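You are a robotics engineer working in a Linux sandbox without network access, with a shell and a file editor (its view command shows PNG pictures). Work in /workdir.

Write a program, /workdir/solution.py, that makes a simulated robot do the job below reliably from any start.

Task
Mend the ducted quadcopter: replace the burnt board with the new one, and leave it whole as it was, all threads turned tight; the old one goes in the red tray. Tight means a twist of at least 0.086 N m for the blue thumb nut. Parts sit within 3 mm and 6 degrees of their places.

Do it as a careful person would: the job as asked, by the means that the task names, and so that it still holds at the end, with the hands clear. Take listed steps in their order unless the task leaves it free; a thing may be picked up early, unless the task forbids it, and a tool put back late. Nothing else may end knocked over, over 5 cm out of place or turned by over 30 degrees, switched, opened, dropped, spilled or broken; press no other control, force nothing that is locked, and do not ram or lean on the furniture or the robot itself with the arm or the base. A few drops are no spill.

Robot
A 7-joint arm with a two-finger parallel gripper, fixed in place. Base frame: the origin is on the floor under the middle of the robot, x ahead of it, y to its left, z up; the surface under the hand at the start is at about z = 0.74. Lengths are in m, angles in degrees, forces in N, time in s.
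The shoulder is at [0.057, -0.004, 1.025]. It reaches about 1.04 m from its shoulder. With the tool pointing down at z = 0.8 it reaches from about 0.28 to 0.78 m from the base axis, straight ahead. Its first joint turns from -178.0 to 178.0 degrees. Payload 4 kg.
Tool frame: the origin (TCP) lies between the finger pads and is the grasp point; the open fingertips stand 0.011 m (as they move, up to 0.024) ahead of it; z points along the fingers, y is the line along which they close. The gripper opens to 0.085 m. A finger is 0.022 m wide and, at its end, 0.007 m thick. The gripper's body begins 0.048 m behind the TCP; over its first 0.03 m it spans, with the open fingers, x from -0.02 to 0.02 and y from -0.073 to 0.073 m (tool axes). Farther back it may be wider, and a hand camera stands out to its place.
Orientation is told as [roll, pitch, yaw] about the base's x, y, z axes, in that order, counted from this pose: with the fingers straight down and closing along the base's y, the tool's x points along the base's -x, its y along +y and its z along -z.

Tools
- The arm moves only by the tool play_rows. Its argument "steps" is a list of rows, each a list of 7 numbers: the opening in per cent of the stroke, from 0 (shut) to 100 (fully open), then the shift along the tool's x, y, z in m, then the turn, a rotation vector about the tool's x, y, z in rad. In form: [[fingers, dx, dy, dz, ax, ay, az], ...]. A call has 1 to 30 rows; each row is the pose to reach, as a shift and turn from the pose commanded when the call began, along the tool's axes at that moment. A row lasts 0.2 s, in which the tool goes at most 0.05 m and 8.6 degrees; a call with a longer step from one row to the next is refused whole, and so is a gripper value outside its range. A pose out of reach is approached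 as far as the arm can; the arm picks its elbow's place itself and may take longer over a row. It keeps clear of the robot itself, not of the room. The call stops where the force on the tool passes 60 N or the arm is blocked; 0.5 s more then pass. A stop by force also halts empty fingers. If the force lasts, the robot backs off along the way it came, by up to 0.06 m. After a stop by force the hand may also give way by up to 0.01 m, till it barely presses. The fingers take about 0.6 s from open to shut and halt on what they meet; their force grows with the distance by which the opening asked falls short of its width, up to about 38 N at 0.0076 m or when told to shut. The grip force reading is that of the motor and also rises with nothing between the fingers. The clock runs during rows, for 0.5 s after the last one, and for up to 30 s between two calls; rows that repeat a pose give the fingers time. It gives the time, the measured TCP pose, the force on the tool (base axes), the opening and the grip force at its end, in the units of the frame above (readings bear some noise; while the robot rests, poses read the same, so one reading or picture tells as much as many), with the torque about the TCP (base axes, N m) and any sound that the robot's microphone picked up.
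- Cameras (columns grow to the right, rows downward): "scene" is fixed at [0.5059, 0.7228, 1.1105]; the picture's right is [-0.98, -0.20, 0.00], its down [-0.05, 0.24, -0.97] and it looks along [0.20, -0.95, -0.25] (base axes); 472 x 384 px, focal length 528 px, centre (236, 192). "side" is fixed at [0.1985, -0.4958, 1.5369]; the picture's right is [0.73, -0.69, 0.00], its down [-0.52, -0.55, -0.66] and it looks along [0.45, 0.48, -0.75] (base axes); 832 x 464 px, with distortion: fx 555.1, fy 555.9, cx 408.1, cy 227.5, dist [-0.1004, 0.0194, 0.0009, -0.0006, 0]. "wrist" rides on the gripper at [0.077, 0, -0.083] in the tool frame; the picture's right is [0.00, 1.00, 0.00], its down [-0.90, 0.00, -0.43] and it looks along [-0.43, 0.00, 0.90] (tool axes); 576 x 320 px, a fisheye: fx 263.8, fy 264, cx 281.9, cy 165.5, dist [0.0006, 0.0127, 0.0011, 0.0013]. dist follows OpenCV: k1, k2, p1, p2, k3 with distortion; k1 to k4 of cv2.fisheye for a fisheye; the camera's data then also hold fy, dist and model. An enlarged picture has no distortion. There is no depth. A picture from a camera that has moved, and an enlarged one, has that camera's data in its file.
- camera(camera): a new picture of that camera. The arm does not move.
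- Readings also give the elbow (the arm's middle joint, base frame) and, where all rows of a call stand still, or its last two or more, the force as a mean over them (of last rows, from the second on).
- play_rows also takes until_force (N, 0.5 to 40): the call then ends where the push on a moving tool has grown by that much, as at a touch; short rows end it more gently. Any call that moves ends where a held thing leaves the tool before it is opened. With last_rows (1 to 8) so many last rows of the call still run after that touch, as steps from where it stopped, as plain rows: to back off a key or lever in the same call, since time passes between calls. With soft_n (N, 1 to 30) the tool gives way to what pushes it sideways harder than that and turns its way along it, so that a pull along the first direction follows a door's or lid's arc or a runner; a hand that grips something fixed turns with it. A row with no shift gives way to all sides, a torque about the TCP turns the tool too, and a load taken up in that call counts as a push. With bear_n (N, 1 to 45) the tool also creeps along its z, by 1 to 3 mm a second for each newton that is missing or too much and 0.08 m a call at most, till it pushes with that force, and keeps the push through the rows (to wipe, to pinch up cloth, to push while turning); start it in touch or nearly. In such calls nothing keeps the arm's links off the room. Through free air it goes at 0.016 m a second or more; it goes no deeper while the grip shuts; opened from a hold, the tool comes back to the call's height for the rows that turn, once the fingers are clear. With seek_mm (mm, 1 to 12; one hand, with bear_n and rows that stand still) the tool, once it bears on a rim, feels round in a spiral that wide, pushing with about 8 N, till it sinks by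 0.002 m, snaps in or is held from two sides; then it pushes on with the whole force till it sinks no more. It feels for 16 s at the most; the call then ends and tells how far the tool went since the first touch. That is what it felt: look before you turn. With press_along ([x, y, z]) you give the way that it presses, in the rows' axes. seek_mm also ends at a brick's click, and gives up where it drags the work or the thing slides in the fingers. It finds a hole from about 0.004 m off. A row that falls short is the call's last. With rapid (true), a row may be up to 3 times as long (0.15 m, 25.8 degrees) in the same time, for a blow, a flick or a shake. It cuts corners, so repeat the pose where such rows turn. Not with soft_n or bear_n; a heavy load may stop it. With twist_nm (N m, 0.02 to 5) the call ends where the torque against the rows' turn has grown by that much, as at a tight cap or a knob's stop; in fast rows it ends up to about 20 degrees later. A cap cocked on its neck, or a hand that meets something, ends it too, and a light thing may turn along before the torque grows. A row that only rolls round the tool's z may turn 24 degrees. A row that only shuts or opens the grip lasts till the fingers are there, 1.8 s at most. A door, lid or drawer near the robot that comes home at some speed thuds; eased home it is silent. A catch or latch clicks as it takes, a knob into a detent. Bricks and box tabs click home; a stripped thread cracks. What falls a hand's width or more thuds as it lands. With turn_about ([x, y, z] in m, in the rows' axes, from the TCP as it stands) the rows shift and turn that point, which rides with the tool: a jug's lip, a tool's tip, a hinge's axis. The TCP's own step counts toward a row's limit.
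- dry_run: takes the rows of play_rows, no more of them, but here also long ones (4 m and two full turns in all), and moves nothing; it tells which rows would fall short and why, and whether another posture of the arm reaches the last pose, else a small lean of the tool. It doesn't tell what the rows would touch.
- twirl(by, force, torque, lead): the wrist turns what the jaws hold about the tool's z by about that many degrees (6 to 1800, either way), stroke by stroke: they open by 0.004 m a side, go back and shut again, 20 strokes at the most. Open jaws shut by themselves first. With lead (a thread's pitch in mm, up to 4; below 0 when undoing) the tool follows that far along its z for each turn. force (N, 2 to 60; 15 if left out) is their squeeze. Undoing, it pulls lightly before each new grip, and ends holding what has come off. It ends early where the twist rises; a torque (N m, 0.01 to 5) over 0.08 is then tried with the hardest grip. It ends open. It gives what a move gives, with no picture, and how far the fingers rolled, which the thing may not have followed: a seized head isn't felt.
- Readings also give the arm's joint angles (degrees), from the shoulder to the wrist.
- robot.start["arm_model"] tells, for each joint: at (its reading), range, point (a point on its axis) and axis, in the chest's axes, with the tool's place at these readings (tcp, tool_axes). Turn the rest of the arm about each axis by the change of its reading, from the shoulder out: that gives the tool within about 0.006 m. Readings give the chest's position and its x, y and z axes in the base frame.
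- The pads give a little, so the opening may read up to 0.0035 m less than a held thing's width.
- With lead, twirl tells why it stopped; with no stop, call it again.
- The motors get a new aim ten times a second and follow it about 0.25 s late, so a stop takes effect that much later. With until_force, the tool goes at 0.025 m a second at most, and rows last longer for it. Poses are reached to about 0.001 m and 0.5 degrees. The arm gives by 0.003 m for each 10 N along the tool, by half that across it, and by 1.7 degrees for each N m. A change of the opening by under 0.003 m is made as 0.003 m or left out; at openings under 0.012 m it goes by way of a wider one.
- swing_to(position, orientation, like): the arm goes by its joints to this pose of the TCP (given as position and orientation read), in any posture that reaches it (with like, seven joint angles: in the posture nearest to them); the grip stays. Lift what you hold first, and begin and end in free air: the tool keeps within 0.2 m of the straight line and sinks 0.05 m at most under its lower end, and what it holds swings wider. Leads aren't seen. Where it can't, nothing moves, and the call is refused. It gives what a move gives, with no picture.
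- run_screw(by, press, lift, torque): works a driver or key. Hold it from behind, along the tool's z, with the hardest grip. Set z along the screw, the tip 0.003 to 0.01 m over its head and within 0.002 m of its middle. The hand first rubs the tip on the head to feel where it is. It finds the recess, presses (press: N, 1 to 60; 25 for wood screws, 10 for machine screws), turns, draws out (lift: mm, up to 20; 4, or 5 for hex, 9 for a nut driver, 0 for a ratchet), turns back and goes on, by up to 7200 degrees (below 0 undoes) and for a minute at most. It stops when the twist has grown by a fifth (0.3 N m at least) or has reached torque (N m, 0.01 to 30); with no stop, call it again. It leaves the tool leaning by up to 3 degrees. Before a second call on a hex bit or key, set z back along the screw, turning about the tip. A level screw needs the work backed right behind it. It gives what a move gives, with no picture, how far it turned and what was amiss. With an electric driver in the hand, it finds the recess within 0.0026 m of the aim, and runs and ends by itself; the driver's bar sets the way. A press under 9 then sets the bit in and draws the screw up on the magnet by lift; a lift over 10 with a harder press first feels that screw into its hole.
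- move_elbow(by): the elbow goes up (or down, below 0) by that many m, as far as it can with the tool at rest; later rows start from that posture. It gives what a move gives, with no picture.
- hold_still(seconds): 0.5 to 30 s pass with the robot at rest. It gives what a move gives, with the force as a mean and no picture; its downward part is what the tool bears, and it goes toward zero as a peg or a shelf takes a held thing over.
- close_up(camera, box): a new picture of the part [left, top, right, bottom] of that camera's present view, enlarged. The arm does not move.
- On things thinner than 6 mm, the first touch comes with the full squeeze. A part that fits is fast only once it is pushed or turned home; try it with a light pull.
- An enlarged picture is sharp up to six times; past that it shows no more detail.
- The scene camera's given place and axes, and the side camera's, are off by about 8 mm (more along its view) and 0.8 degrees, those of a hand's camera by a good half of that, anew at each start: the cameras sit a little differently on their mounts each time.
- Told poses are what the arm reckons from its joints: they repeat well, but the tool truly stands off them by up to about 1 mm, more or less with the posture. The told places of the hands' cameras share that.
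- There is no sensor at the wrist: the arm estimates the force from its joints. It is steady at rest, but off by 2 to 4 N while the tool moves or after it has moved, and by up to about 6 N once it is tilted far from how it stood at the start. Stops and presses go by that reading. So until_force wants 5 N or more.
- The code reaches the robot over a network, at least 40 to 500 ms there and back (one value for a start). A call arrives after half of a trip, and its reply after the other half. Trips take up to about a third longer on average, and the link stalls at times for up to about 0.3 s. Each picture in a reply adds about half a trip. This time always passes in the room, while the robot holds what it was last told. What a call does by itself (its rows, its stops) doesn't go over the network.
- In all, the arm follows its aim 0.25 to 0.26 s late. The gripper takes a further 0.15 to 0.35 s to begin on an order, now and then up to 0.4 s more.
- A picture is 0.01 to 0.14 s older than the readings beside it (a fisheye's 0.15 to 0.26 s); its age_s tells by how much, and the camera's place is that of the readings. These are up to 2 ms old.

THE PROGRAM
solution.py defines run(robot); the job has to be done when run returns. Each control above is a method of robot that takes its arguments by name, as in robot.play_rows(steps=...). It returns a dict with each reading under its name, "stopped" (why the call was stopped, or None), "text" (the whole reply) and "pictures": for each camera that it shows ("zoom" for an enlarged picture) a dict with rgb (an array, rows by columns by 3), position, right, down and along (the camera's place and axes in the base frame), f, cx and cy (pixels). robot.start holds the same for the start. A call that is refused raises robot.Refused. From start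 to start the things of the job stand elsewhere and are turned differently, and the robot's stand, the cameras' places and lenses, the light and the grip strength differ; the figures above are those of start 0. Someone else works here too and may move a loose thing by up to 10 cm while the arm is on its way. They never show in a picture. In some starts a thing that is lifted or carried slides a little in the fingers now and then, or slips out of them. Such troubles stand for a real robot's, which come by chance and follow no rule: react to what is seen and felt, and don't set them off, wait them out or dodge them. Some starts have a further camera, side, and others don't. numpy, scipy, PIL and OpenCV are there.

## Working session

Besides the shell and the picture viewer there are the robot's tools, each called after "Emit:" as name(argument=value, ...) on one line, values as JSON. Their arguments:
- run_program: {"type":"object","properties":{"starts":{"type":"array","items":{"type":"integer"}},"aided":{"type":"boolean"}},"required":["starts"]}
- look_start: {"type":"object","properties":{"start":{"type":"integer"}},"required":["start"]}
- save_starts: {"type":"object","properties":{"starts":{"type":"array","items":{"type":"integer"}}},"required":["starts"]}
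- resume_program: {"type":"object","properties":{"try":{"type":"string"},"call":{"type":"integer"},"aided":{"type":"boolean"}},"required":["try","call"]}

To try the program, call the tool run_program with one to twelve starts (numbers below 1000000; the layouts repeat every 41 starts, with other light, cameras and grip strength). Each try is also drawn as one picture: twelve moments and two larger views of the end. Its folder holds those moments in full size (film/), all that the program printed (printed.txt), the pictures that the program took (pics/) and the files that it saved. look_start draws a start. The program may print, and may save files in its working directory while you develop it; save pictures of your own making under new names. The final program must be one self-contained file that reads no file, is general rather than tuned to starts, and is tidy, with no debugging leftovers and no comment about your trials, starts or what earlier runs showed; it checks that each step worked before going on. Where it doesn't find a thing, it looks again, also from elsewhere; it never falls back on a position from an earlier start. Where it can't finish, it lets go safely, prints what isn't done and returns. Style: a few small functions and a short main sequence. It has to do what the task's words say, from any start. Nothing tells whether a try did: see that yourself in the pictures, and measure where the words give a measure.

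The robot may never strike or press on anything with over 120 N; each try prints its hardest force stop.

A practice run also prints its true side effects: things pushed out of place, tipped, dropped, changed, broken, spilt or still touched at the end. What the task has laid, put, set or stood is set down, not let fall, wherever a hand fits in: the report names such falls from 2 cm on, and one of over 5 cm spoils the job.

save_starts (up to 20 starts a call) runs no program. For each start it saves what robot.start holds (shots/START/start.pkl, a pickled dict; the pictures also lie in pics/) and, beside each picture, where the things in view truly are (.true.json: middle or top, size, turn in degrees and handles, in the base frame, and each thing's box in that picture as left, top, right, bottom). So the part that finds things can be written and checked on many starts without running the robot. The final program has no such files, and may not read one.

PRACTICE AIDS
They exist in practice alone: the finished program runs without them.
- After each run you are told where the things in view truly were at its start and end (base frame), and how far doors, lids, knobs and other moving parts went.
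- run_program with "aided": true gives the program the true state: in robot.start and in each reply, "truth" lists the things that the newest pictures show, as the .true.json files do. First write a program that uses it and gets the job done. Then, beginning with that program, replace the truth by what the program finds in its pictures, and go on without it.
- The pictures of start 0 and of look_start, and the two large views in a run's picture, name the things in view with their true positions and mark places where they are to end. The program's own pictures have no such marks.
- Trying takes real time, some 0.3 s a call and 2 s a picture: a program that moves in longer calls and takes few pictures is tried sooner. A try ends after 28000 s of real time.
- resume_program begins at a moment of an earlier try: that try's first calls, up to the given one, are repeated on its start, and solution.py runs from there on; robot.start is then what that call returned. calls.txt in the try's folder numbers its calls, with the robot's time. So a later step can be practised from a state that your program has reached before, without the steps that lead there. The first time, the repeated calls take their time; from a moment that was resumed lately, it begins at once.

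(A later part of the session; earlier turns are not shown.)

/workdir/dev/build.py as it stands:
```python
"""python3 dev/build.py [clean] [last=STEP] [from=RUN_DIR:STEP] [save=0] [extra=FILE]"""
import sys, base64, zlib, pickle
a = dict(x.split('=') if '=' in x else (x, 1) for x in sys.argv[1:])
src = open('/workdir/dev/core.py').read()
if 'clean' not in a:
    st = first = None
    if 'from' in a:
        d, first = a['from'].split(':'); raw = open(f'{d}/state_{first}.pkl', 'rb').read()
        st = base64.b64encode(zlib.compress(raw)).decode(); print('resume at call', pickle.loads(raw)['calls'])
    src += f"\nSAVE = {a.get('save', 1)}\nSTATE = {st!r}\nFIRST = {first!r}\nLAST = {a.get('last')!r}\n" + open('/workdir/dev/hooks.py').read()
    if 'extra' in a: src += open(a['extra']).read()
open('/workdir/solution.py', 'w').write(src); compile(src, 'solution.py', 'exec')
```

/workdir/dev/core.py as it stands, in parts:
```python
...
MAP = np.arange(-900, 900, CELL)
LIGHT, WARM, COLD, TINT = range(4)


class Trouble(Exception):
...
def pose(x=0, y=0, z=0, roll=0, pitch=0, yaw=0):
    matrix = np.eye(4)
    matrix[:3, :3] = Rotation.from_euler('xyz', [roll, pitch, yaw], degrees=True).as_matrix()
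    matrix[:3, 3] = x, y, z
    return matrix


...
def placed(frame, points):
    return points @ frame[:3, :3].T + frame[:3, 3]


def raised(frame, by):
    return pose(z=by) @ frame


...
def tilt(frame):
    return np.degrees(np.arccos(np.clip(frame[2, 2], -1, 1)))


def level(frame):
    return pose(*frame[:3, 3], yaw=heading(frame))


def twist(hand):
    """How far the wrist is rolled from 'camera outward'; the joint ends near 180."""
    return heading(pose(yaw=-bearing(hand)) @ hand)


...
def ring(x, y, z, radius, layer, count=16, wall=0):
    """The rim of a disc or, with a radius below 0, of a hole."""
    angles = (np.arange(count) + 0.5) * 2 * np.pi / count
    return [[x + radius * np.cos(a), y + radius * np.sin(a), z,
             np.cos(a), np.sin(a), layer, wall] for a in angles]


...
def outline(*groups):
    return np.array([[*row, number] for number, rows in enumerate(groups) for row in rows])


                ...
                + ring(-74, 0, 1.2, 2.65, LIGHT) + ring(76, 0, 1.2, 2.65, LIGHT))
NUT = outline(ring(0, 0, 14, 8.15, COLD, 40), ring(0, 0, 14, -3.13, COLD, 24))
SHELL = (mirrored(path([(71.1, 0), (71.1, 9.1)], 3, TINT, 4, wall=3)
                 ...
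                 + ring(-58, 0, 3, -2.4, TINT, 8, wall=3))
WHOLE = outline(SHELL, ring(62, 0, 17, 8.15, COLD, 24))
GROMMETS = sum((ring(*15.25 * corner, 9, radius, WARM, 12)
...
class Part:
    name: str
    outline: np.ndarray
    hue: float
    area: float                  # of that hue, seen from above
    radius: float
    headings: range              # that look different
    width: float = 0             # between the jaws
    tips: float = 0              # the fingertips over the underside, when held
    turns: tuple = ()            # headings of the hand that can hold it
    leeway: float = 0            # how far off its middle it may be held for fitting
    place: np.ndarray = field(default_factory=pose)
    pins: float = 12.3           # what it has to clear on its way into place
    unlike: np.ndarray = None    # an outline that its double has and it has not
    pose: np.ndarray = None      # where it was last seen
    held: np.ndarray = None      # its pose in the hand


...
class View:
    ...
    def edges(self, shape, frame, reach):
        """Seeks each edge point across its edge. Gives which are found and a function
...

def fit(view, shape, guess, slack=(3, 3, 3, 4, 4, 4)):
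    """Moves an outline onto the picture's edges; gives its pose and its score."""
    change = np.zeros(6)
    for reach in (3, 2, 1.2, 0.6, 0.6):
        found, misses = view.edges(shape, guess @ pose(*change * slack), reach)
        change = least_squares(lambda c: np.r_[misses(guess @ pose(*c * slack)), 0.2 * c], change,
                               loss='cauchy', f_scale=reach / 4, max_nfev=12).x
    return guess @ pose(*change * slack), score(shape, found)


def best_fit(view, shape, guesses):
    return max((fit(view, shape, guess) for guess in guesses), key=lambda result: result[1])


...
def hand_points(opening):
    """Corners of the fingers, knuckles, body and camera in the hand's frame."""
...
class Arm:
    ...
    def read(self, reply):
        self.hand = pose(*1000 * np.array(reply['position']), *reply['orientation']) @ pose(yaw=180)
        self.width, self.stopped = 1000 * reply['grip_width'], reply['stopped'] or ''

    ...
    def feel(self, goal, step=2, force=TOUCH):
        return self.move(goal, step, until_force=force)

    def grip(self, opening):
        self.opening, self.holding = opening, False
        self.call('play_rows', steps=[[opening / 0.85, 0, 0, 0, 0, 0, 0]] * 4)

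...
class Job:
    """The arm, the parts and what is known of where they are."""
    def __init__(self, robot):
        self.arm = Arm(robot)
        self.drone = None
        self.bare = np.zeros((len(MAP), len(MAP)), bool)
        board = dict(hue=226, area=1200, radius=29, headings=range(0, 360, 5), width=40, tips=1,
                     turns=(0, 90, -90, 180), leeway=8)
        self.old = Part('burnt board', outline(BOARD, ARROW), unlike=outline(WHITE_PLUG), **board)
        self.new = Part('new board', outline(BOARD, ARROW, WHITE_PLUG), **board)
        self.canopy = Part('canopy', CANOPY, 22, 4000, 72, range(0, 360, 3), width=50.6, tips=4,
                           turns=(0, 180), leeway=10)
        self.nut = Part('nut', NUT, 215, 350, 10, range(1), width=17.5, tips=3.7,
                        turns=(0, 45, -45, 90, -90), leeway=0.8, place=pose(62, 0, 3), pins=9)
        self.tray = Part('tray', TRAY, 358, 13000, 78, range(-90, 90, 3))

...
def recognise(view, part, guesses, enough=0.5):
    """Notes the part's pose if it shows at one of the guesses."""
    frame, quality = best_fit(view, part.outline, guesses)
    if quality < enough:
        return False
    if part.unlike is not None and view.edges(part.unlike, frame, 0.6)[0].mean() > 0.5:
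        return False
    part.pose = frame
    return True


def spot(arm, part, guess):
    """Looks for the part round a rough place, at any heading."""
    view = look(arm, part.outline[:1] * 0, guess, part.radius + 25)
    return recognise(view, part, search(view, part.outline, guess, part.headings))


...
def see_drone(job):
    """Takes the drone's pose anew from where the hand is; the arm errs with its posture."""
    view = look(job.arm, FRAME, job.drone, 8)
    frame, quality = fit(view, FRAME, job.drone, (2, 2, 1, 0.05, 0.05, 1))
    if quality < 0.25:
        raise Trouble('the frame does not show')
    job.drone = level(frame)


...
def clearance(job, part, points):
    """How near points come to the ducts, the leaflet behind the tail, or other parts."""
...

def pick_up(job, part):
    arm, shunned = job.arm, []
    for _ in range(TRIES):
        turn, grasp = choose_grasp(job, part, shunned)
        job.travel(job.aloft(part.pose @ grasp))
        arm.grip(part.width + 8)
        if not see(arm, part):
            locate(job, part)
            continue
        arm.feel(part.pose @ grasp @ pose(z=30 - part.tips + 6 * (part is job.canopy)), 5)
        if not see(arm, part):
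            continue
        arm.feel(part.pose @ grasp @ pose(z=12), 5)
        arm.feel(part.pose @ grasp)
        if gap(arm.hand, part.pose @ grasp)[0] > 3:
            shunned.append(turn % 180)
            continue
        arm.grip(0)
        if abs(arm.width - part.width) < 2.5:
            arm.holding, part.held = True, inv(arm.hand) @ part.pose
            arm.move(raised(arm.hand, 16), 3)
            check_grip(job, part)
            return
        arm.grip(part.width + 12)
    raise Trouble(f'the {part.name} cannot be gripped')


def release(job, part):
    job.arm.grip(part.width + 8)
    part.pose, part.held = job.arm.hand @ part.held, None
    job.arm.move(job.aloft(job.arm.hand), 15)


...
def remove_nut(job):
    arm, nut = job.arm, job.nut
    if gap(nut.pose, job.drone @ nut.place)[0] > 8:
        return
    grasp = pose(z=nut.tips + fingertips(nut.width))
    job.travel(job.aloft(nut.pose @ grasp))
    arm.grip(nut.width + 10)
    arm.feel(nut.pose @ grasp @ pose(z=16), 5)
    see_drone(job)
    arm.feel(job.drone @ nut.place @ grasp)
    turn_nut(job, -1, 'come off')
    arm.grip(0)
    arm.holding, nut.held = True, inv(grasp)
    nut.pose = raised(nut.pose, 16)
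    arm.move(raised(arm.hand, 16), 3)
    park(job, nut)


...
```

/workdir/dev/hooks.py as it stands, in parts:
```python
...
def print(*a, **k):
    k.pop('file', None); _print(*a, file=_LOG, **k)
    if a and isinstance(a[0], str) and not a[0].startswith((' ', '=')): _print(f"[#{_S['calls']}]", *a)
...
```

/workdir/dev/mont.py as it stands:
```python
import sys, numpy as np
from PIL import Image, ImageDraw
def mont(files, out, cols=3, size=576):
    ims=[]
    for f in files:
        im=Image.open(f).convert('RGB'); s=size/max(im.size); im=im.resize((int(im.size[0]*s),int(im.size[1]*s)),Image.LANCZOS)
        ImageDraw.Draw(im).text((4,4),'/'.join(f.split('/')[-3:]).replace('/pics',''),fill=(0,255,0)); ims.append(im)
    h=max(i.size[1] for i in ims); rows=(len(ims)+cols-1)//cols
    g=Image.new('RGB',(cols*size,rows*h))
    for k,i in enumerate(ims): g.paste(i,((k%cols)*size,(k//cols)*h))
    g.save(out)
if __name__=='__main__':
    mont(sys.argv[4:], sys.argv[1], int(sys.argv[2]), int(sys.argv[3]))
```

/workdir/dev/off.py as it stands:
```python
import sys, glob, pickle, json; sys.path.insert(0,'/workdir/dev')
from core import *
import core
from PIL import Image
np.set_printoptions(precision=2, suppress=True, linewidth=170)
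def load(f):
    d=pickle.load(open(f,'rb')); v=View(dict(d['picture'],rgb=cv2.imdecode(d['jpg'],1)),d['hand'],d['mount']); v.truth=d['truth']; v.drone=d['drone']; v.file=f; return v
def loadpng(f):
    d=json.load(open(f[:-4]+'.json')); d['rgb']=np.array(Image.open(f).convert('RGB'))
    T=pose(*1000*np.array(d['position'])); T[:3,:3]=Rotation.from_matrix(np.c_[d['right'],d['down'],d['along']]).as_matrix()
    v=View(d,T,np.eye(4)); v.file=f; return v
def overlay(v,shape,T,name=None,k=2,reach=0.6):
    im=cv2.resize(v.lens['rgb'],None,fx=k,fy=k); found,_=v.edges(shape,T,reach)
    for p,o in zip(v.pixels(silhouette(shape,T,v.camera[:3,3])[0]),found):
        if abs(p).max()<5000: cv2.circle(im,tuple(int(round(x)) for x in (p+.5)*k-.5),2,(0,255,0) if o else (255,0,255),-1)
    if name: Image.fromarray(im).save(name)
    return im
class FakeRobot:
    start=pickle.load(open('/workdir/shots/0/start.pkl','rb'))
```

View /workdir/runs/011_start0/film.png

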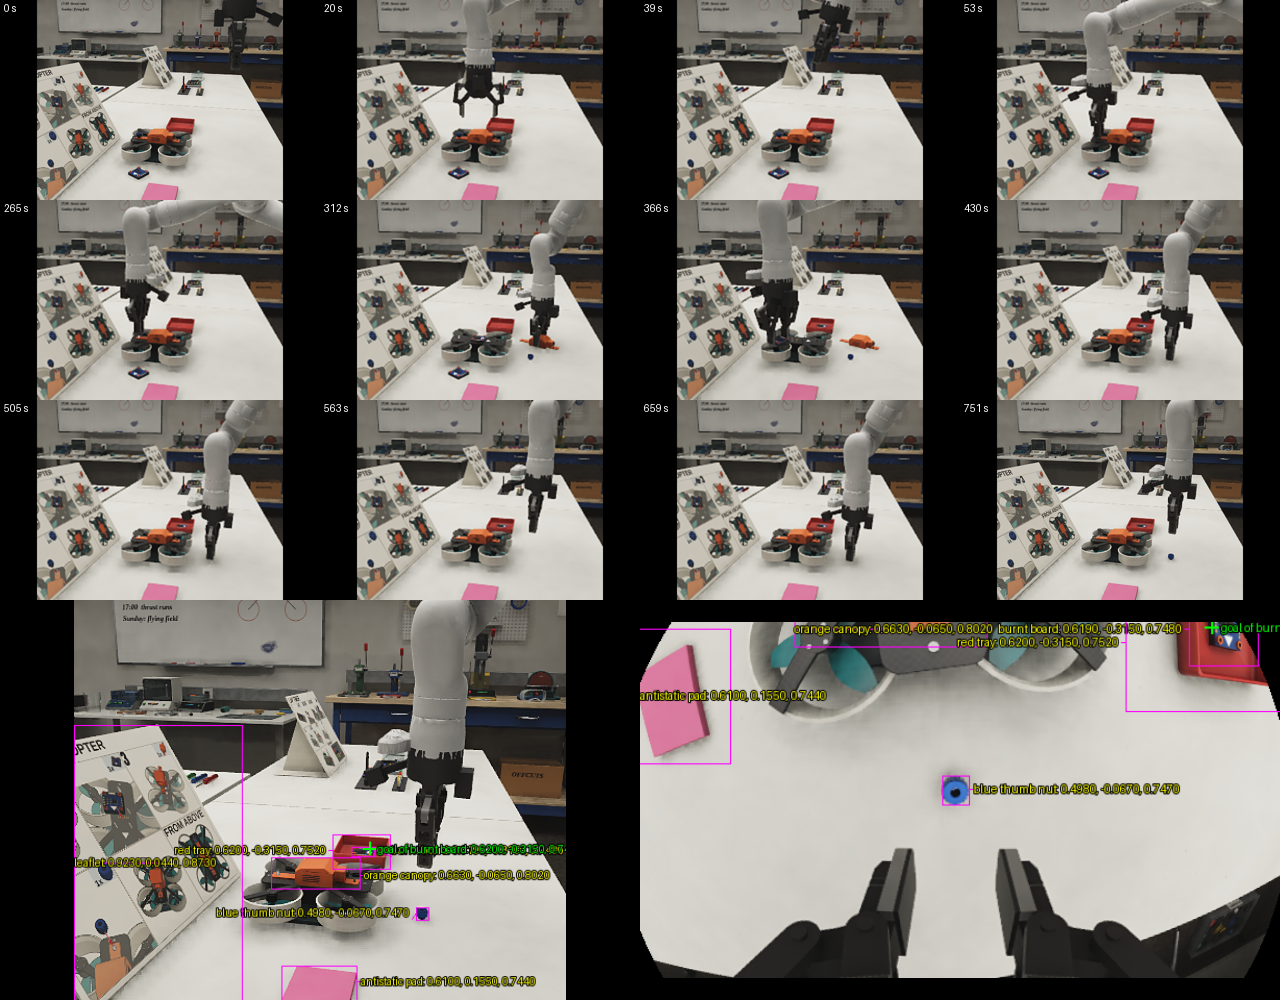

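```bash
cd /workdir; python3 - <<'E'
p='dev/core.py'; s=open(p).read()
def rep(a,b):
    global s
    assert s.count(a)==1,(s.count(a),a); s=s.replace(a,b)
rep('''    unlike: np.ndarray = None ''','''    slack: tuple = FREE          # how freely a picture may move and turn it
    unlike: np.ndarray = None ''')
rep('''LIGHT, WARM, COLD, TINT = range(4)
''','''LIGHT, WARM, COLD, TINT = range(4)
FREE = (3, 3, 3, 4, 4, 4)
''')
rep("def fit(view, shape, guess, slack=(3, 3, 3, 4, 4, 4)):","def fit(view, shape, guess, slack):")
rep('''def best_fit(view, shape, guesses):
    return max((fit(view, shape, guess) for guess in guesses), key=lambda result: result[1])''',
'''def best_fit(view, shape, guesses, slack=FREE):
    return max((fit(view, shape, guess, slack) for guess in guesses), key=lambda result: result[1])''')
rep("    frame, quality = best_fit(view, part.outline, guesses)\n","    frame, quality = best_fit(view, part.outline, guesses, part.slack)\n")
rep("turns=(0, 45, -45, 90, -90), leeway=0.8, place=pose(62, 0, 3), pins=9)","turns=(0, 45, -45, 90, -90), leeway=2, place=pose(62, 0, 3), pins=9,\n                        slack=(3, 3, 0.02, 0.1, 0.1, 0.01))")
rep('''        arm.grip(0)
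        if abs(arm.width - part.width) < 2.5:
''','''        if part is job.nut:
            pinch_crosswise(job, part, grasp)
        arm.grip(0)
        if abs(arm.width - part.width) < 2.5:
''')
rep('''def pick_up(job, part):''','''def pinch_crosswise(job, part, grasp):
    """Centres a round part under the hand, where there is room to turn."""
    arm, points = job.arm, hand_points(part.width + 8)
    way = [part.pose @ grasp @ pose(yaw=yaw) for yaw in
           np.linspace(0, -np.copysign(90, twist(arm.hand)), 5)]
    if tilt(way[0]) > 4 or min(clearance(job, part, placed(hand, points)) for hand in way) < 3:
        return
    arm.feel(way[-1])
    arm.grip(0)
    aside = (inv(arm.hand) @ part.pose)[1, 3]
    part.pose[:3, 3] -= aside * arm.hand[:3, 1]
    arm.grip(part.width + 8)
    arm.feel(part.pose @ grasp)


def pick_up(job, part):''')
rep('''    release(job, part)
    return True
''','''    release(job, part)
    part.pose = level(raised(part.pose, spot[2, 3] - part.pose[2, 3]))
    return True
''')
rep("    arm.holding, nut.held = True, inv(grasp)\n    nut.pose = raised(nut.pose, 16)\n","    arm.holding, nut.held = True, raised(inv(grasp), -2)\n")
open(p,'w').write(s)
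E
cat > dev/x1.py <<'E'
_ji2 = Job.__init__
def _ji3(s, robot):
    _ji2(s, robot); s.nut.pose = level(raised(s.nut.pose, s.table - s.nut.pose[2,3]))
Job.__init__ = _ji3
E
python3 dev/build.py from=runs/011_start0:tighten_nut extra=dev/x1.py; sed -n 120,128p runs/011_start0/calls.txt
```

```text
resume at call 124
120 412.5 s play_rows
121 414.4 s play_rows
122 416.0 s play_rows
123 416.2 s close_up
124 416.6 s close_up
125 418.7 s play_rows
126 420.6 s play_rows
127 420.8 s close_up
128 424.3 s play_rows
```

Emit:
resume_program(try="runs/011_start0", call=124, aided=true)

```text
start 0: the program ran to its end; ended at 639 s after 30 calls; force stops 0; side effects: none; picture: runs/012_start0/film.png
truly, at the start (base frame, m): new board middle [0.686, 0.071, 0.744], turned 150.0 degrees; orange canopy middle [0.663, -0.065, 0.802], turned -90.0 degrees; blue thumb nut middle [0.722, -0.065, 0.797], turned -90.0 degrees; red tray top [0.62, -0.315, 0.743], turned -90.0 degrees; antistatic pad middle [0.61, 0.155, 0.744], turned -90.0 degrees
truly, at the end (base frame, m): new board middle [0.66, -0.065, 0.791], turned -90.0 degrees; orange canopy middle [0.663, -0.065, 0.802], turned -90.0 degrees; blue thumb nut middle [0.722, -0.065, 0.797], turned -101.0 degrees; burnt board middle [0.619, -0.315, 0.748], turned -90.0 degrees; red tray top [0.62, -0.315, 0.743], turned -90.0 degrees; antistatic pad middle [0.61, 0.155, 0.744], turned -90.0 degrees; red tray middle [0.62, -0.315, 0.752], turned -90.0 degrees
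[#154] The quadcopter is mended.
```

```bash
cd /workdir; cut -c1-210 runs/012_start0/log.txt
```

```text
===== tighten_nut after call 124 cpu 1
   grasp nut [ 0.    0.   27.96  0.    0.    0.  ] clear 30.0 reach 270.7 twist -0
  #125 t419 play_rows {'n': 6, 'g': 59} -> [-162.43    1.55   67.87    0.1     0.     -7.42] F[1.6, 0.9, 0.3] w58.3 j7 8
  #126 t421 play_rows {'n': 4, 'g': 26} -> [-161.13    1.16   68.57    0.1     0.1    -7.32] F[2.5, 0.4, 0.9] w25.6 j7 8
    fit v127 n64 q0.97 [0.97, 1.0] res0.174 at [-160.27    1.23  -46.8     0.     -0.01   -7.52] moved [ 1.42  0.27 -0.    0.   -0.01  0.  ]
   nut seen [499.85 -63.23 739.83   0.    -0.01  -7.6 ] {'centre': [0.499, -0.063, 0.747], 'yaw': -120.0, 'tilt': 0, 'foot_top_z': [0.74, 0.754]}
  #128 t424 play_rows {'until_force': 7, 'n': 13, 'g': 26} -> [-160.73    0.76    7.17    0.1     0.2    -7.82] F[1.9, 2.4, 1.0] w25.6 j7 10
    fit v129 n64 q0.93 [0.95, 0.96] res0.161 at [-160.12    1.13  -46.8    -0.     -0.03   -7.52] moved [ 0.16 -0.08 -0.   -0.   -0.02 -0.  ]
   nut seen [500.   -63.33 739.83  -0.    -0.03  -7.6 ] {'centre': [0.499, -0.063, 0.747], 'yaw': -120.0, 'tilt': 0, 'foot_top_z': [0.74, 0.754]}
  #130 t426 play_rows {'until_force': 7, 'n': 3, 'g': 26} -> [-160.23    1.36   -7.23   -0.4     0.     -7.32] F[2.1, 1.4, 2.7] w25.6 j7 10
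  #131 t428 play_rows {'until_force': 7, 'n': 6, 'g': 26} -> [-160.23    0.96  -18.23    0.1    -0.3    -7.52] F[2.4, -1.1, 1.4] w25.6 j7 10
  #132 t431 play_rows {'until_force': 7, 'n': 12, 'g': 26} -> [-159.83    0.96  -19.03    0.     -0.1    82.38] F[1.1, 2.1, 0.3] w25.6 j7 75
  #133 t433 play_rows {'n': 4, 'g': 0} -> [-159.83    1.16  -19.13    0.     -0.1    82.28] F[0.9, 2.3, 0.4] w16.7 j7 75
  #134 t435 play_rows {'n': 4, 'g': 26} -> [-159.83    1.16  -19.13    0.     -0.1    82.28] F[0.8, 2.2, 0.4] w25.6 j7 75
  #135 t438 play_rows {'until_force': 7, 'n': 12, 'g': 26} -> [-160.03    0.36  -18.33    0.      0.     -7.72] F[2.0, -0.2, -0.8] w25.6 j7 10
  #136 t440 play_rows {'n': 4, 'g': 0} -> [-158.93    0.76  -18.43    0.      0.     -7.62] F[2.0, 0.2, -0.5] w16.3 j7 10
  #137 t442 play_rows {'n': 6, 'g': 0} -> [-159.73    1.16   -2.83    0.      0.     -7.52] F[4.0, -0.7, 0.3] w16.3 j7 10
    fit v138 n64 q0.92 [0.97, 0.92] res0.172 at [-160.03    0.99  -31.2     0.     -0.06   -7.42] moved [ 0.67 -0.41 -0.    0.   -0.03  0.  ]
   nut seen [500.1  -63.47 755.43   0.    -0.06  -7.5 ] {'centre': [0.5, -0.063, 0.763], 'yaw': -120.0, 'tilt': 0, 'foot_top_z': [0.756, 0.77]}
   held [ -0.28  -0.2  -28.37   0.    -0.06   0.1 ] was [ -0.95   0.21 -28.37  -0.    -0.03   0.1 ]
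  #139 t444 play_rows {'n': 3, 'g': 0} -> [-159.83    1.06   68.27    0.      0.     -7.62] F[2.8, 0.4, 0.2] w16.3 j7 9
  #140 t446 play_rows {'n': 8, 'g': 0} -> [62.47  0.57 67.87  0.1   0.1  -0.12] F[3.4, 1.6, 1.1] w16.3 j7 9
  #141 t447 play_rows {'n': 3, 'g': 0} -> [62.47  0.77 47.57 -0.    0.1  -0.12] F[2.5, 0.7, 2.3] w16.3 j7 10
    fit v142 n64 q0.96 [1.0, 0.96] res0.161 at [62.03  0.82 19.2   0.    0.   -0.02] moved [-0.11  0.25 -0.   -0.   -0.04  0.  ]
   nut seen [722.16 -63.95 805.82   0.     0.    -0.1 ] {'centre': [0.722, -0.064, 0.813], 'yaw': -113.0, 'tilt': 0, 'foot_top_z': [0.806, 0.82]}
   held [ -0.39   0.05 -28.38   0.    -0.1    0.1 ] was [ -0.28  -0.2  -28.37   0.    -0.06   0.1 ]
    fit v143 n160 q0.50 [0.5] res0.062 at [ 0.3   0.09  1.1   0.    1.42 -0.04] moved [ 0.3   0.09  1.1   0.    1.42 -0.04]
  #144 t450 play_rows {'n': 3, 'g': 0} -> [62.38 -0.58 41.37 -0.    0.2  -0.08] F[2.5, 1.3, 1.5] w16.3 j7 10
  #145 t452 play_rows {'until_force': 7, 'n': 7, 'g': 0} -> [62.18 -0.18 35.37  0.1   0.1  -0.08] F[3.4, 2.1, 1.5] w16.3 j7 10
  #146 t515 twirl {'by': 1440, 'lead': 0.8, 'force': 25, 'torque': 0.12} -> [ 61.78  -0.28  32.87  -0.3   -0.6  179.72] F[2.4, 2.2, -0.3] w25.6 j7 -160
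      > fingers rolled: 900.0
      > strokes: 6
  #147 t587 twirl {'by': 1440, 'lead': 0.8, 'force': 25, 'torque': 0.12} -> [ 62.08  -0.08  30.27  -0.5   -0.3  179.42] F[2.3, 0.4, 1.3] w25.6 j7 -161
      > fingers rolled: 900.0
      > strokes: 6
  #148 t628 twirl {'by': 1440, 'lead': 0.8, 'force': 25, 'torque': 0.12} -> [  61.88    0.32   29.37   -0.1    -0.1  -123.28] F[1.5, 2.7, 0.5] w25.6 j7 -108
      > fingers rolled: 335.0
      > strokes: 4
      > stopped: the twist at the wrist rose to the torque asked for
  #149 t629 play_rows {'n': 4, 'g': 26} -> [  61.88    0.32   29.37   -0.1    -0.1  -123.28] F[1.5, 2.8, 0.5] w25.6 j7 -108
  #150 t631 play_rows {'n': 3, 'g': 26} -> [  61.68   -0.38   68.57    0.     -0.1  -123.28] F[4.2, 1.2, -0.3] w25.6 j7 -109
  #151 t635 play_rows {'n': 17, 'g': 26} -> [62.18 -0.08 67.27 -0.2   0.    0.12] F[3.6, 0.3, 0.4] w25.6 j7 6
    fit v152 n160 q0.47 [0.47] res0.035 at [-0.38 -0.16 -1.31 -0.   -0.03  0.02] moved [-0.38 -0.16 -1.31 -0.   -0.03  0.02]
    fit v153 n64 q1.00 [1.0, 1.0] res0.149 at [61.93 -0.44  3.    0.   -0.02  0.  ] moved [-0.07 -0.44 -0.    0.   -0.02  0.  ]
   nut seen [721.96 -65.29 789.42   0.    -0.02  -0.1 ] {'centre': [0.722, -0.065, 0.797], 'yaw': -101.0, 'tilt': 0, 'foot_top_z': [0.79, 0.804]}
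  #154 t638 play_rows {'n': 10, 'g': 26} -> [-163.07   14.96  253.98    0.4   -15.     -5.5 ] F[3.2, 0.6, 1.7] w25.6 j7 2
The quadcopter is mended.
```

```bash
cd /workdir; cat > dev/e6.py <<'E'
from off import *
for f,xyz in [('012_start0/v127',(499.85,-63.23,739.83)),('012_start0/v129',(500,-63.33,739.83)),('012_start0/v138',(500.1,-63.47,755.43)),('012_start0/v142',(722.16,-63.95,805.82)),('012_start0/v153',(721.96,-65.29,789.42))]:
    v=load(f'/workdir/runs/{f}.pkl'); T=pose(*xyz)
    T,q=fit(v,NUT,T,np.array((3,3,0,0,0,0)))
    found,m=v.edges(NUT,T,0.6); r=np.full(len(NUT),np.nan); r[found]=m(T)
    print(f,q,np.nanmean(r[:40]),np.nanmean(r[40:]),np.nanstd(r[:40]),np.nanstd(r[40:])); print(r[:40:2]); print(r[40::2])
    overlay(v,NUT,T,f'/tmp/n{f[-3:]}.png')
E
cd dev; python3 e6.py; python3 mont.py /tmp/m.png 3 420 /tmp/n127.png /tmp/n129.png /tmp/n138.png /tmp/n142.png /tmp/n153.png
```

```text
012_start0/v127 0.975 0.1078817922647853 0.20076093415831484 0.13373764087486906 0.06310005597343622
[ 0.07  0.08  0.12  0.12  0.11  0.16  0.2   0.21  0.21  0.22  0.25  0.24  0.2   0.09 -0.52  0.08  0.09  0.07  0.06  0.05]
[0.13 0.15 0.2  0.25 0.27 0.29 0.26 0.25 0.21 0.17 0.11 0.12]
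012_start0/v129 0.9166666666666666 0.10316392106915448 0.2143225513932733 0.162676595478386 0.12561125815478372
[ 0.19  0.26  0.32 -0.28  0.38  0.32  0.29  0.22  0.17  0.14  0.1   0.06  0.03 -0.02  0.    0.03  0.08  0.09  0.11  0.16]
[ nan 0.35 0.41 0.4  0.31 0.22 0.12 0.08 0.05 0.08 0.12 0.21]
012_start0/v138 0.9166666666666666 0.1835442024505033 0.12375158959615405 0.12291422066655597 0.22967280910431676
[0.35 0.36 0.29 0.27 0.27 0.15 0.07 0.06 0.03 0.01 0.02 0.03 0.07 0.07 0.25 0.2  0.28 0.31 0.31  nan]
[-0.52  0.35  0.31  0.18  0.09  0.06  0.03  0.09  0.18  0.28  0.33   nan]
012_start0/v142 0.9583333333333334 0.1645233085154508 0.20946987968990188 0.10220910823300125 0.09696194537440071
[0.14 0.18 0.24 0.27 0.32 0.44 0.27 0.24 0.2  0.16 0.12 0.09 0.07 0.04 0.05 0.16 0.05 0.05 0.07 0.08]
[ nan 0.27 0.34 0.37 0.32 0.25 0.19 0.15 0.11 0.08 0.09 0.15]
012_start0/v153 1.0 0.10585027311548903 0.22455327479689188 0.04584245064165622 0.05125052830509973
[0.06 0.07 0.09 0.11 0.15 0.07 0.09 0.13 0.14 0.17 0.17 0.17 0.16 0.08 0.13 0.09 0.1  0.08 0.07 0.05]
[0.14 0.17 0.24 0.28 0.28 0.27 0.29 0.25 0.24 0.2  0.17 0.15]
```

View /tmp/m.png

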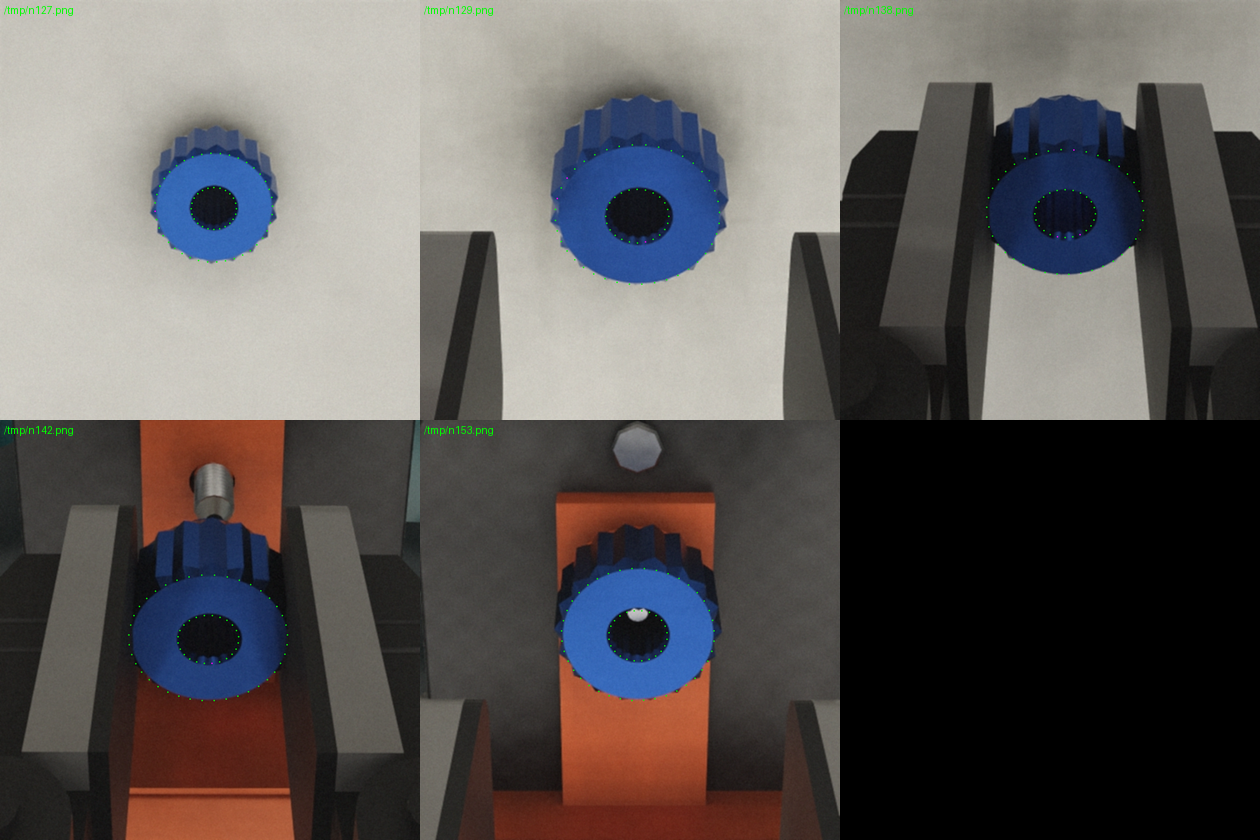

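```bash
cd /workdir; python3 - <<'E'
p='dev/core.py'; s=open(p).read()
def rep(a,b):
    global s
    assert s.count(a)==1,(s.count(a),a); s=s.replace(a,b)
rep("NUT = outline(ring(0, 0, 14, 8.15, COLD, 40), ring(0, 0, 14, -3.13, COLD, 24))","NUT = outline(ring(0, 0, 14, 8, COLD, 40), ring(0, 0, 14, -3.3, COLD, 24))")
rep("ring(62, 0, 17, 8.15, COLD, 24)","ring(62, 0, 17, 8, COLD, 24)")
rep("slack=(3, 3, 0.02, 0.1, 0.1, 0.01))","slack=(3, 3, 0, 0, 0, 0))")
rep("(2, 2, 1, 0.05, 0.05, 1)","(2, 2, 1, 0, 0, 1)")
rep('''    part.pose = frame
    return True
''','''    if part.held is None and tilt(frame) < 2.5:
        frame, _ = fit(view, part.outline, level(frame), np.multiply(part.slack, (1, 1, 1, 0, 0, 1)))
    part.pose = frame
    return True
''')
open(p,'w').write(s)
E
python3 dev/build.py
```

```text
(no output)
```

Emit:
run_program(starts=[1,2,3,4,6,9,10,12,16,19,20,27], aided=true)

```text
start 1: the program ran to its end; ended at 688 s after 166 calls; force stops 0; side effects: none; picture: runs/013_start1/film.png
truly, at the start (base frame, m): new board middle [0.668, 0.173, 0.744], turned 16.0 degrees; orange canopy middle [0.663, 0.035, 0.802], turned -90.0 degrees; blue thumb nut middle [0.722, 0.035, 0.797], turned -90.0 degrees; red tray top [0.62, -0.215, 0.743], turned -90.0 degrees; red tray middle [0.62, -0.215, 0.752], turned -90.0 degrees; antistatic pad middle [0.61, 0.255, 0.744], turned -90.0 degrees
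truly, at the end (base frame, m): new board middle [0.66, 0.035, 0.791], turned -90.0 degrees; orange canopy middle [0.663, 0.034, 0.802], turned -90.0 degrees; blue thumb nut middle [0.722, 0.035, 0.797], turned -79.0 degrees; burnt board middle [0.618, -0.215, 0.748], turned -90.0 degrees; red tray top [0.62, -0.215, 0.743], turned -90.0 degrees; antistatic pad middle [0.61, 0.255, 0.744], turned -90.0 degrees; red tray middle [0.62, -0.215, 0.752], turned -90.0 degrees
[#166] The quadcopter is mended.

start 2: the program ran to its end; ended at 623 s after 160 calls; force stops 0; side effects: none; picture: runs/013_start2/film.png
truly, at the start (base frame, m): new board middle [0.604, 0.169, 0.744], turned 60.0 degrees; orange canopy middle [0.663, 0.035, 0.802], turned -90.0 degrees; blue thumb nut middle [0.722, 0.035, 0.797], turned -90.0 degrees; red tray top [0.62, -0.215, 0.743], turned -90.0 degrees; red tray middle [0.62, -0.215, 0.752], turned -90.0 degrees
truly, at the end (base frame, m): new board middle [0.66, 0.035, 0.791], turned -90.0 degrees; orange canopy middle [0.664, 0.035, 0.802], turned -90.0 degrees; blue thumb nut middle [0.722, 0.035, 0.797], turned -87.0 degrees; burnt board middle [0.618, -0.216, 0.748], turned -91.0 degrees; red tray top [0.62, -0.215, 0.743], turned -90.0 degrees; antistatic pad middle [0.61, 0.255, 0.744], turned -90.0 degrees; red tray middle [0.62, -0.215, 0.752], turned -90.0 degrees
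[#160] The quadcopter is mended.

start 3: the program ran to its end; ended at 769 s after 257 calls; force stops 0; side effects: none; picture: runs/013_start3/film.png
truly, at the start (base frame, m): new board middle [0.649, 0.015, 0.744], turned 149.0 degrees; orange canopy middle [0.613, -0.115, 0.802], turned -90.0 degrees; blue thumb nut middle [0.672, -0.115, 0.797], turned -90.0 degrees; red tray top [0.57, -0.365, 0.743], turned -90.0 degrees; antistatic pad middle [0.56, 0.105, 0.744], turned -90.0 degrees
truly, at the end (base frame, m): new board middle [0.611, -0.115, 0.791], turned -90.0 degrees; orange canopy middle [0.613, -0.115, 0.802], turned -91.0 degrees; blue thumb nut middle [0.672, -0.115, 0.797], turned -76.0 degrees; burnt board middle [0.568, -0.365, 0.748], turned -91.0 degrees; red tray top [0.57, -0.365, 0.743], turned -90.0 degrees; antistatic pad middle [0.56, 0.105, 0.744], turned -90.0 degrees; leaflet middle [0.826, -0.119, 0.873], turned -87.0 degrees; red tray middle [0.57, -0.365, 0.752], turned -90.0 degrees
[#76] remove_old_board: the part slipped out of the fingers
[#152] fit_new_board: the new board does not sit in its place
[#173] fit_new_board: the new board does not sit in its place
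[#257] The quadcopter is mended.

start 4: the program ran to its end; ended at 611 s after 156 calls; force stops 0; side effects: none; picture: runs/013_start4/film.png
truly, at the start (base frame, m): new board middle [0.402, 0.322, 0.744], turned -142.0 degrees; orange canopy middle [0.613, 0.235, 0.802], turned -90.0 degrees; blue thumb nut middle [0.672, 0.235, 0.797], turned -90.0 degrees; red tray top [0.57, -0.015, 0.743], turned -90.0 degrees; antistatic pad middle [0.56, 0.455, 0.744], turned -90.0 degrees
truly, at the end (base frame, m): new board middle [0.611, 0.235, 0.791], turned -90.0 degrees; orange canopy middle [0.614, 0.235, 0.802], turned -90.0 degrees; blue thumb nut middle [0.672, 0.235, 0.797], turned -99.0 degrees; burnt board middle [0.568, -0.013, 0.748], turned -90.0 degrees; red tray top [0.57, -0.015, 0.743], turned -90.0 degrees; red tray middle [0.57, -0.015, 0.752], turned -90.0 degrees; antistatic pad middle [0.56, 0.455, 0.744], turned -90.0 degrees
[#156] The quadcopter is mended.

start 6: the program ran to its end; ended at 698 s after 208 calls; force stops 0; side effects: none; picture: runs/013_start6/film.png
truly, at the start (base frame, m): new board middle [0.728, -0.05, 0.744], turned 176.0 degrees; orange canopy middle [0.613, 0.035, 0.802], turned -90.0 degrees; blue thumb nut middle [0.672, 0.035, 0.797], turned -90.0 degrees; red tray top [0.57, -0.215, 0.743], turned -90.0 degrees; red tray middle [0.57, -0.215, 0.752], turned -90.0 degrees; antistatic pad middle [0.56, 0.255, 0.744], turned -90.0 degrees
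truly, at the end (base frame, m): new board middle [0.611, 0.035, 0.791], turned -90.0 degrees; orange canopy middle [0.613, 0.036, 0.802], turned -90.0 degrees; blue thumb nut middle [0.672, 0.035, 0.797], turned -83.0 degrees; burnt board middle [0.567, -0.215, 0.748], turned -90.0 degrees; red tray top [0.57, -0.215, 0.743], turned -90.0 degrees; antistatic pad middle [0.56, 0.255, 0.744], turned -90.0 degrees; red tray middle [0.57, -0.215, 0.752], turned -90.0 degrees; leaflet middle [0.893, -0.005, 0.873], turned -91.0 degrees
[#144] fit_canopy: the canopy does not go into its place
[#208] The quadcopter is mended.

start 9: the program ran to its end; ended at 653 s after 157 calls; force stops 0; side effects: none; picture: runs/013_start9/film.png
truly, at the start (base frame, m): new board middle [0.572, 0.017, 0.75], turned -155.0 degrees; orange canopy middle [0.663, -0.115, 0.802], turned -90.0 degrees; blue thumb nut middle [0.722, -0.115, 0.797], turned -90.0 degrees; red tray top [0.62, -0.365, 0.743], turned -90.0 degrees; antistatic pad middle [0.599, 0.063, 0.744], turned -104.0 degrees
truly, at the end (base frame, m): new board middle [0.66, -0.115, 0.791], turned -90.0 degrees; orange canopy middle [0.663, -0.115, 0.802], turned -90.0 degrees; blue thumb nut middle [0.722, -0.115, 0.797], turned -100.0 degrees; burnt board middle [0.619, -0.365, 0.748], turned -90.0 degrees; red tray top [0.62, -0.365, 0.743], turned -90.0 degrees; antistatic pad middle [0.599, 0.063, 0.744], turned -104.0 degrees; red tray middle [0.62, -0.365, 0.752], turned -90.0 degrees
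[#157] The quadcopter is mended.

start 10: the program ran to its end; ended at 325 s after 74 calls; force stops 0; side effects: rp board old is still touched; picture: runs/013_start10/film.png
truly, at the start (base frame, m): new board middle [0.576, 0.322, 0.744], turned 8.0 degrees; orange canopy middle [0.713, 0.085, 0.802], turned -90.0 degrees; blue thumb nut middle [0.772, 0.085, 0.797], turned -90.0 degrees; red tray top [0.67, -0.165, 0.743], turned -90.0 degrees; red tray middle [0.67, -0.165, 0.752], turned -90.0 degrees
truly, at the end (base frame, m): new board middle [0.576, 0.322, 0.744], turned 8.0 degrees; orange canopy middle [0.51, 0.199, 0.755], turned -69.0 degrees; blue thumb nut middle [0.55, 0.084, 0.747], turned -104.0 degrees; burnt board middle [0.548, 0.002, 0.757], turned -90.0 degrees; red tray top [0.67, -0.165, 0.743], turned -90.0 degrees; red tray middle [0.67, -0.165, 0.752], turned -90.0 degrees; antistatic pad middle [0.66, 0.305, 0.744], turned -90.0 degrees; leaflet middle [0.935, -0.043, 0.873], turned -95.0 degrees
[#70] remove_old_board: the burnt board does not sit well in the fingers
[#74] Stopped: the burnt board does not sit well in the fingers. Not done: remove_old_board, fit_new_board, fit_canopy, tighten_nut

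start 12: the program ran to its end; ended at 744 s after 183 calls; force stops 0; side effects: none; picture: runs/013_start12/film.png
truly, at the start (base frame, m): new board middle [0.566, -0.092, 0.744], turned 78.0 degrees; orange canopy middle [0.713, -0.065, 0.802], turned -90.0 degrees; blue thumb nut middle [0.772, -0.065, 0.797], turned -90.0 degrees; red tray top [0.67, -0.315, 0.743], turned -90.0 degrees
truly, at the end (base frame, m): new board middle [0.71, -0.066, 0.791], turned -90.0 degrees; orange canopy middle [0.712, -0.065, 0.802], turned -90.0 degrees; blue thumb nut middle [0.772, -0.065, 0.797], turned -85.0 degrees; burnt board middle [0.668, -0.315, 0.748], turned -90.0 degrees; red tray top [0.67, -0.315, 0.743], turned -90.0 degrees; antistatic pad middle [0.66, 0.155, 0.744], turned -90.0 degrees; red tray middle [0.67, -0.315, 0.752], turned -90.0 degrees
[#183] The quadcopter is mended.

start 16: the program ran to its end; ended at 907 s after 794 calls; force stops 0; side effects: none; picture: runs/013_start16/film.png
truly, at the start (base frame, m): new board middle [0.685, -0.039, 0.744], turned 85.0 degrees; orange canopy middle [0.713, 0.085, 0.802], turned -90.0 degrees; blue thumb nut middle [0.772, 0.085, 0.797], turned -90.0 degrees; red tray top [0.67, -0.165, 0.743], turned -90.0 degrees
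truly, at the end (base frame, m): new board middle [0.685, -0.039, 0.744], turned 85.0 degrees; orange canopy middle [0.526, -0.036, 0.755], turned -94.0 degrees; blue thumb nut middle [0.549, 0.084, 0.747], turned -89.0 degrees; burnt board middle [0.71, 0.085, 0.791], turned -90.0 degrees; red tray top [0.67, -0.165, 0.743], turned -90.0 degrees; antistatic pad middle [0.66, 0.305, 0.744], turned -90.0 degrees
[#168] remove_old_board: the burnt board cannot be gripped
[#301] remove_old_board: the burnt board cannot be gripped
[#435] remove_old_board: the burnt board cannot be gripped
[#570] remove_old_board: the burnt board cannot be gripped
[#682] remove_old_board: the burnt board cannot be gripped
[#792] remove_old_board: the burnt board cannot be gripped
[#794] Stopped: too many mishaps. Not done: remove_old_board, fit_new_board, fit_canopy, tighten_nut

start 19: the program ran to its end; ended at 257 s after 46 calls; force stops 0; side effects: rp nut is still touched; picture: runs/013_start19/film.png
truly, at the start (base frame, m): new board middle [0.459, 0.153, 0.75], turned -37.0 degrees; orange canopy middle [0.613, 0.035, 0.802], turned -90.0 degrees; blue thumb nut middle [0.672, 0.035, 0.797], turned -90.0 degrees; red tray top [0.57, -0.215, 0.743], turned -90.0 degrees; red tray middle [0.57, -0.215, 0.752], turned -90.0 degrees
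truly, at the end (base frame, m): new board middle [0.459, 0.153, 0.75], turned -37.0 degrees; orange canopy middle [0.613, 0.035, 0.802], turned -90.0 degrees; blue thumb nut middle [0.623, 0.036, 0.832], turned -39.0 degrees; red tray top [0.57, -0.215, 0.743], turned -90.0 degrees; antistatic pad middle [0.505, 0.17, 0.744], turned -52.0 degrees; leaflet middle [0.856, -0.028, 0.873], turned -103.0 degrees; red tray middle [0.57, -0.215, 0.752], turned -90.0 degrees
[#45] remove_nut: the arm fell short of its goal
[#46] Stopped: the arm fell short of its goal. Not done: remove_nut, remove_canopy, remove_old_board, fit_new_board, fit_canopy, tighten_nut

start 20: the program ran to its end; ended at 739 s after 200 calls; force stops 0; side effects: none; picture: runs/013_start20/film.png
truly, at the start (base frame, m): new board middle [0.358, -0.573, 0.744], turned 134.0 degrees; orange canopy middle [0.235, -0.613, 0.802], turned 180.0 degrees; blue thumb nut middle [0.235, -0.672, 0.797], turned 180.0 degrees; red tray top [-0.015, -0.57, 0.743], turned 180.0 degrees; red tray middle [-0.015, -0.57, 0.752], turned 180.0 degrees
truly, at the end (base frame, m): new board middle [0.234, -0.61, 0.791], turned 180.0 degrees; orange canopy middle [0.235, -0.614, 0.802], turned 180.0 degrees; blue thumb nut middle [0.235, -0.672, 0.797], turned -179.0 degrees; burnt board middle [-0.014, -0.567, 0.748], turned -180.0 degrees; red tray top [-0.015, -0.57, 0.743], turned 180.0 degrees; red tray middle [-0.015, -0.57, 0.752], turned 180.0 degrees; antistatic pad middle [0.455, -0.56, 0.744], turned 180.0 degrees
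[#78] remove_old_board: the burnt board does not sit well in the fingers
[#101] remove_old_board: the burnt board does not sit well in the fingers
[#200] The quadcopter is mended.

start 27: the program ran to its end; ended at 519 s after 312 calls; force stops 0; side effects: none; picture: runs/013_start27/film.png
truly, at the start (base frame, m): new board middle [0.796, 0.001, 0.744], turned -69.0 degrees; orange canopy middle [0.663, -0.065, 0.802], turned -90.0 degrees; blue thumb nut middle [0.722, -0.065, 0.797], turned -90.0 degrees; red tray top [0.62, -0.315, 0.743], turned -90.0 degrees; red tray middle [0.62, -0.315, 0.752], turned -90.0 degrees
truly, at the end (base frame, m): new board middle [0.796, 0.001, 0.744], turned -69.0 degrees; orange canopy middle [0.468, 0.052, 0.755], turned -84.0 degrees; blue thumb nut middle [0.501, -0.066, 0.747], turned -94.0 degrees; burnt board middle [0.66, -0.065, 0.791], turned -90.0 degrees; red tray top [0.62, -0.315, 0.743], turned -90.0 degrees; red tray middle [0.62, -0.315, 0.752], turned -90.0 degrees
[#98] remove_old_board: the burnt board is nowhere to be seen
[#143] remove_old_board: the burnt board is nowhere to be seen
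[#183] remove_old_board: the burnt board is nowhere to be seen
[#220] remove_old_board: the burnt board is nowhere to be seen
[#258] remove_old_board: the burnt board is nowhere to be seen
[#310] remove_old_board: the burnt board is nowhere to be seen
[#312] Stopped: too many mishaps. Not done: remove_old_board, fit_new_board, fit_canopy, tighten_nut
```

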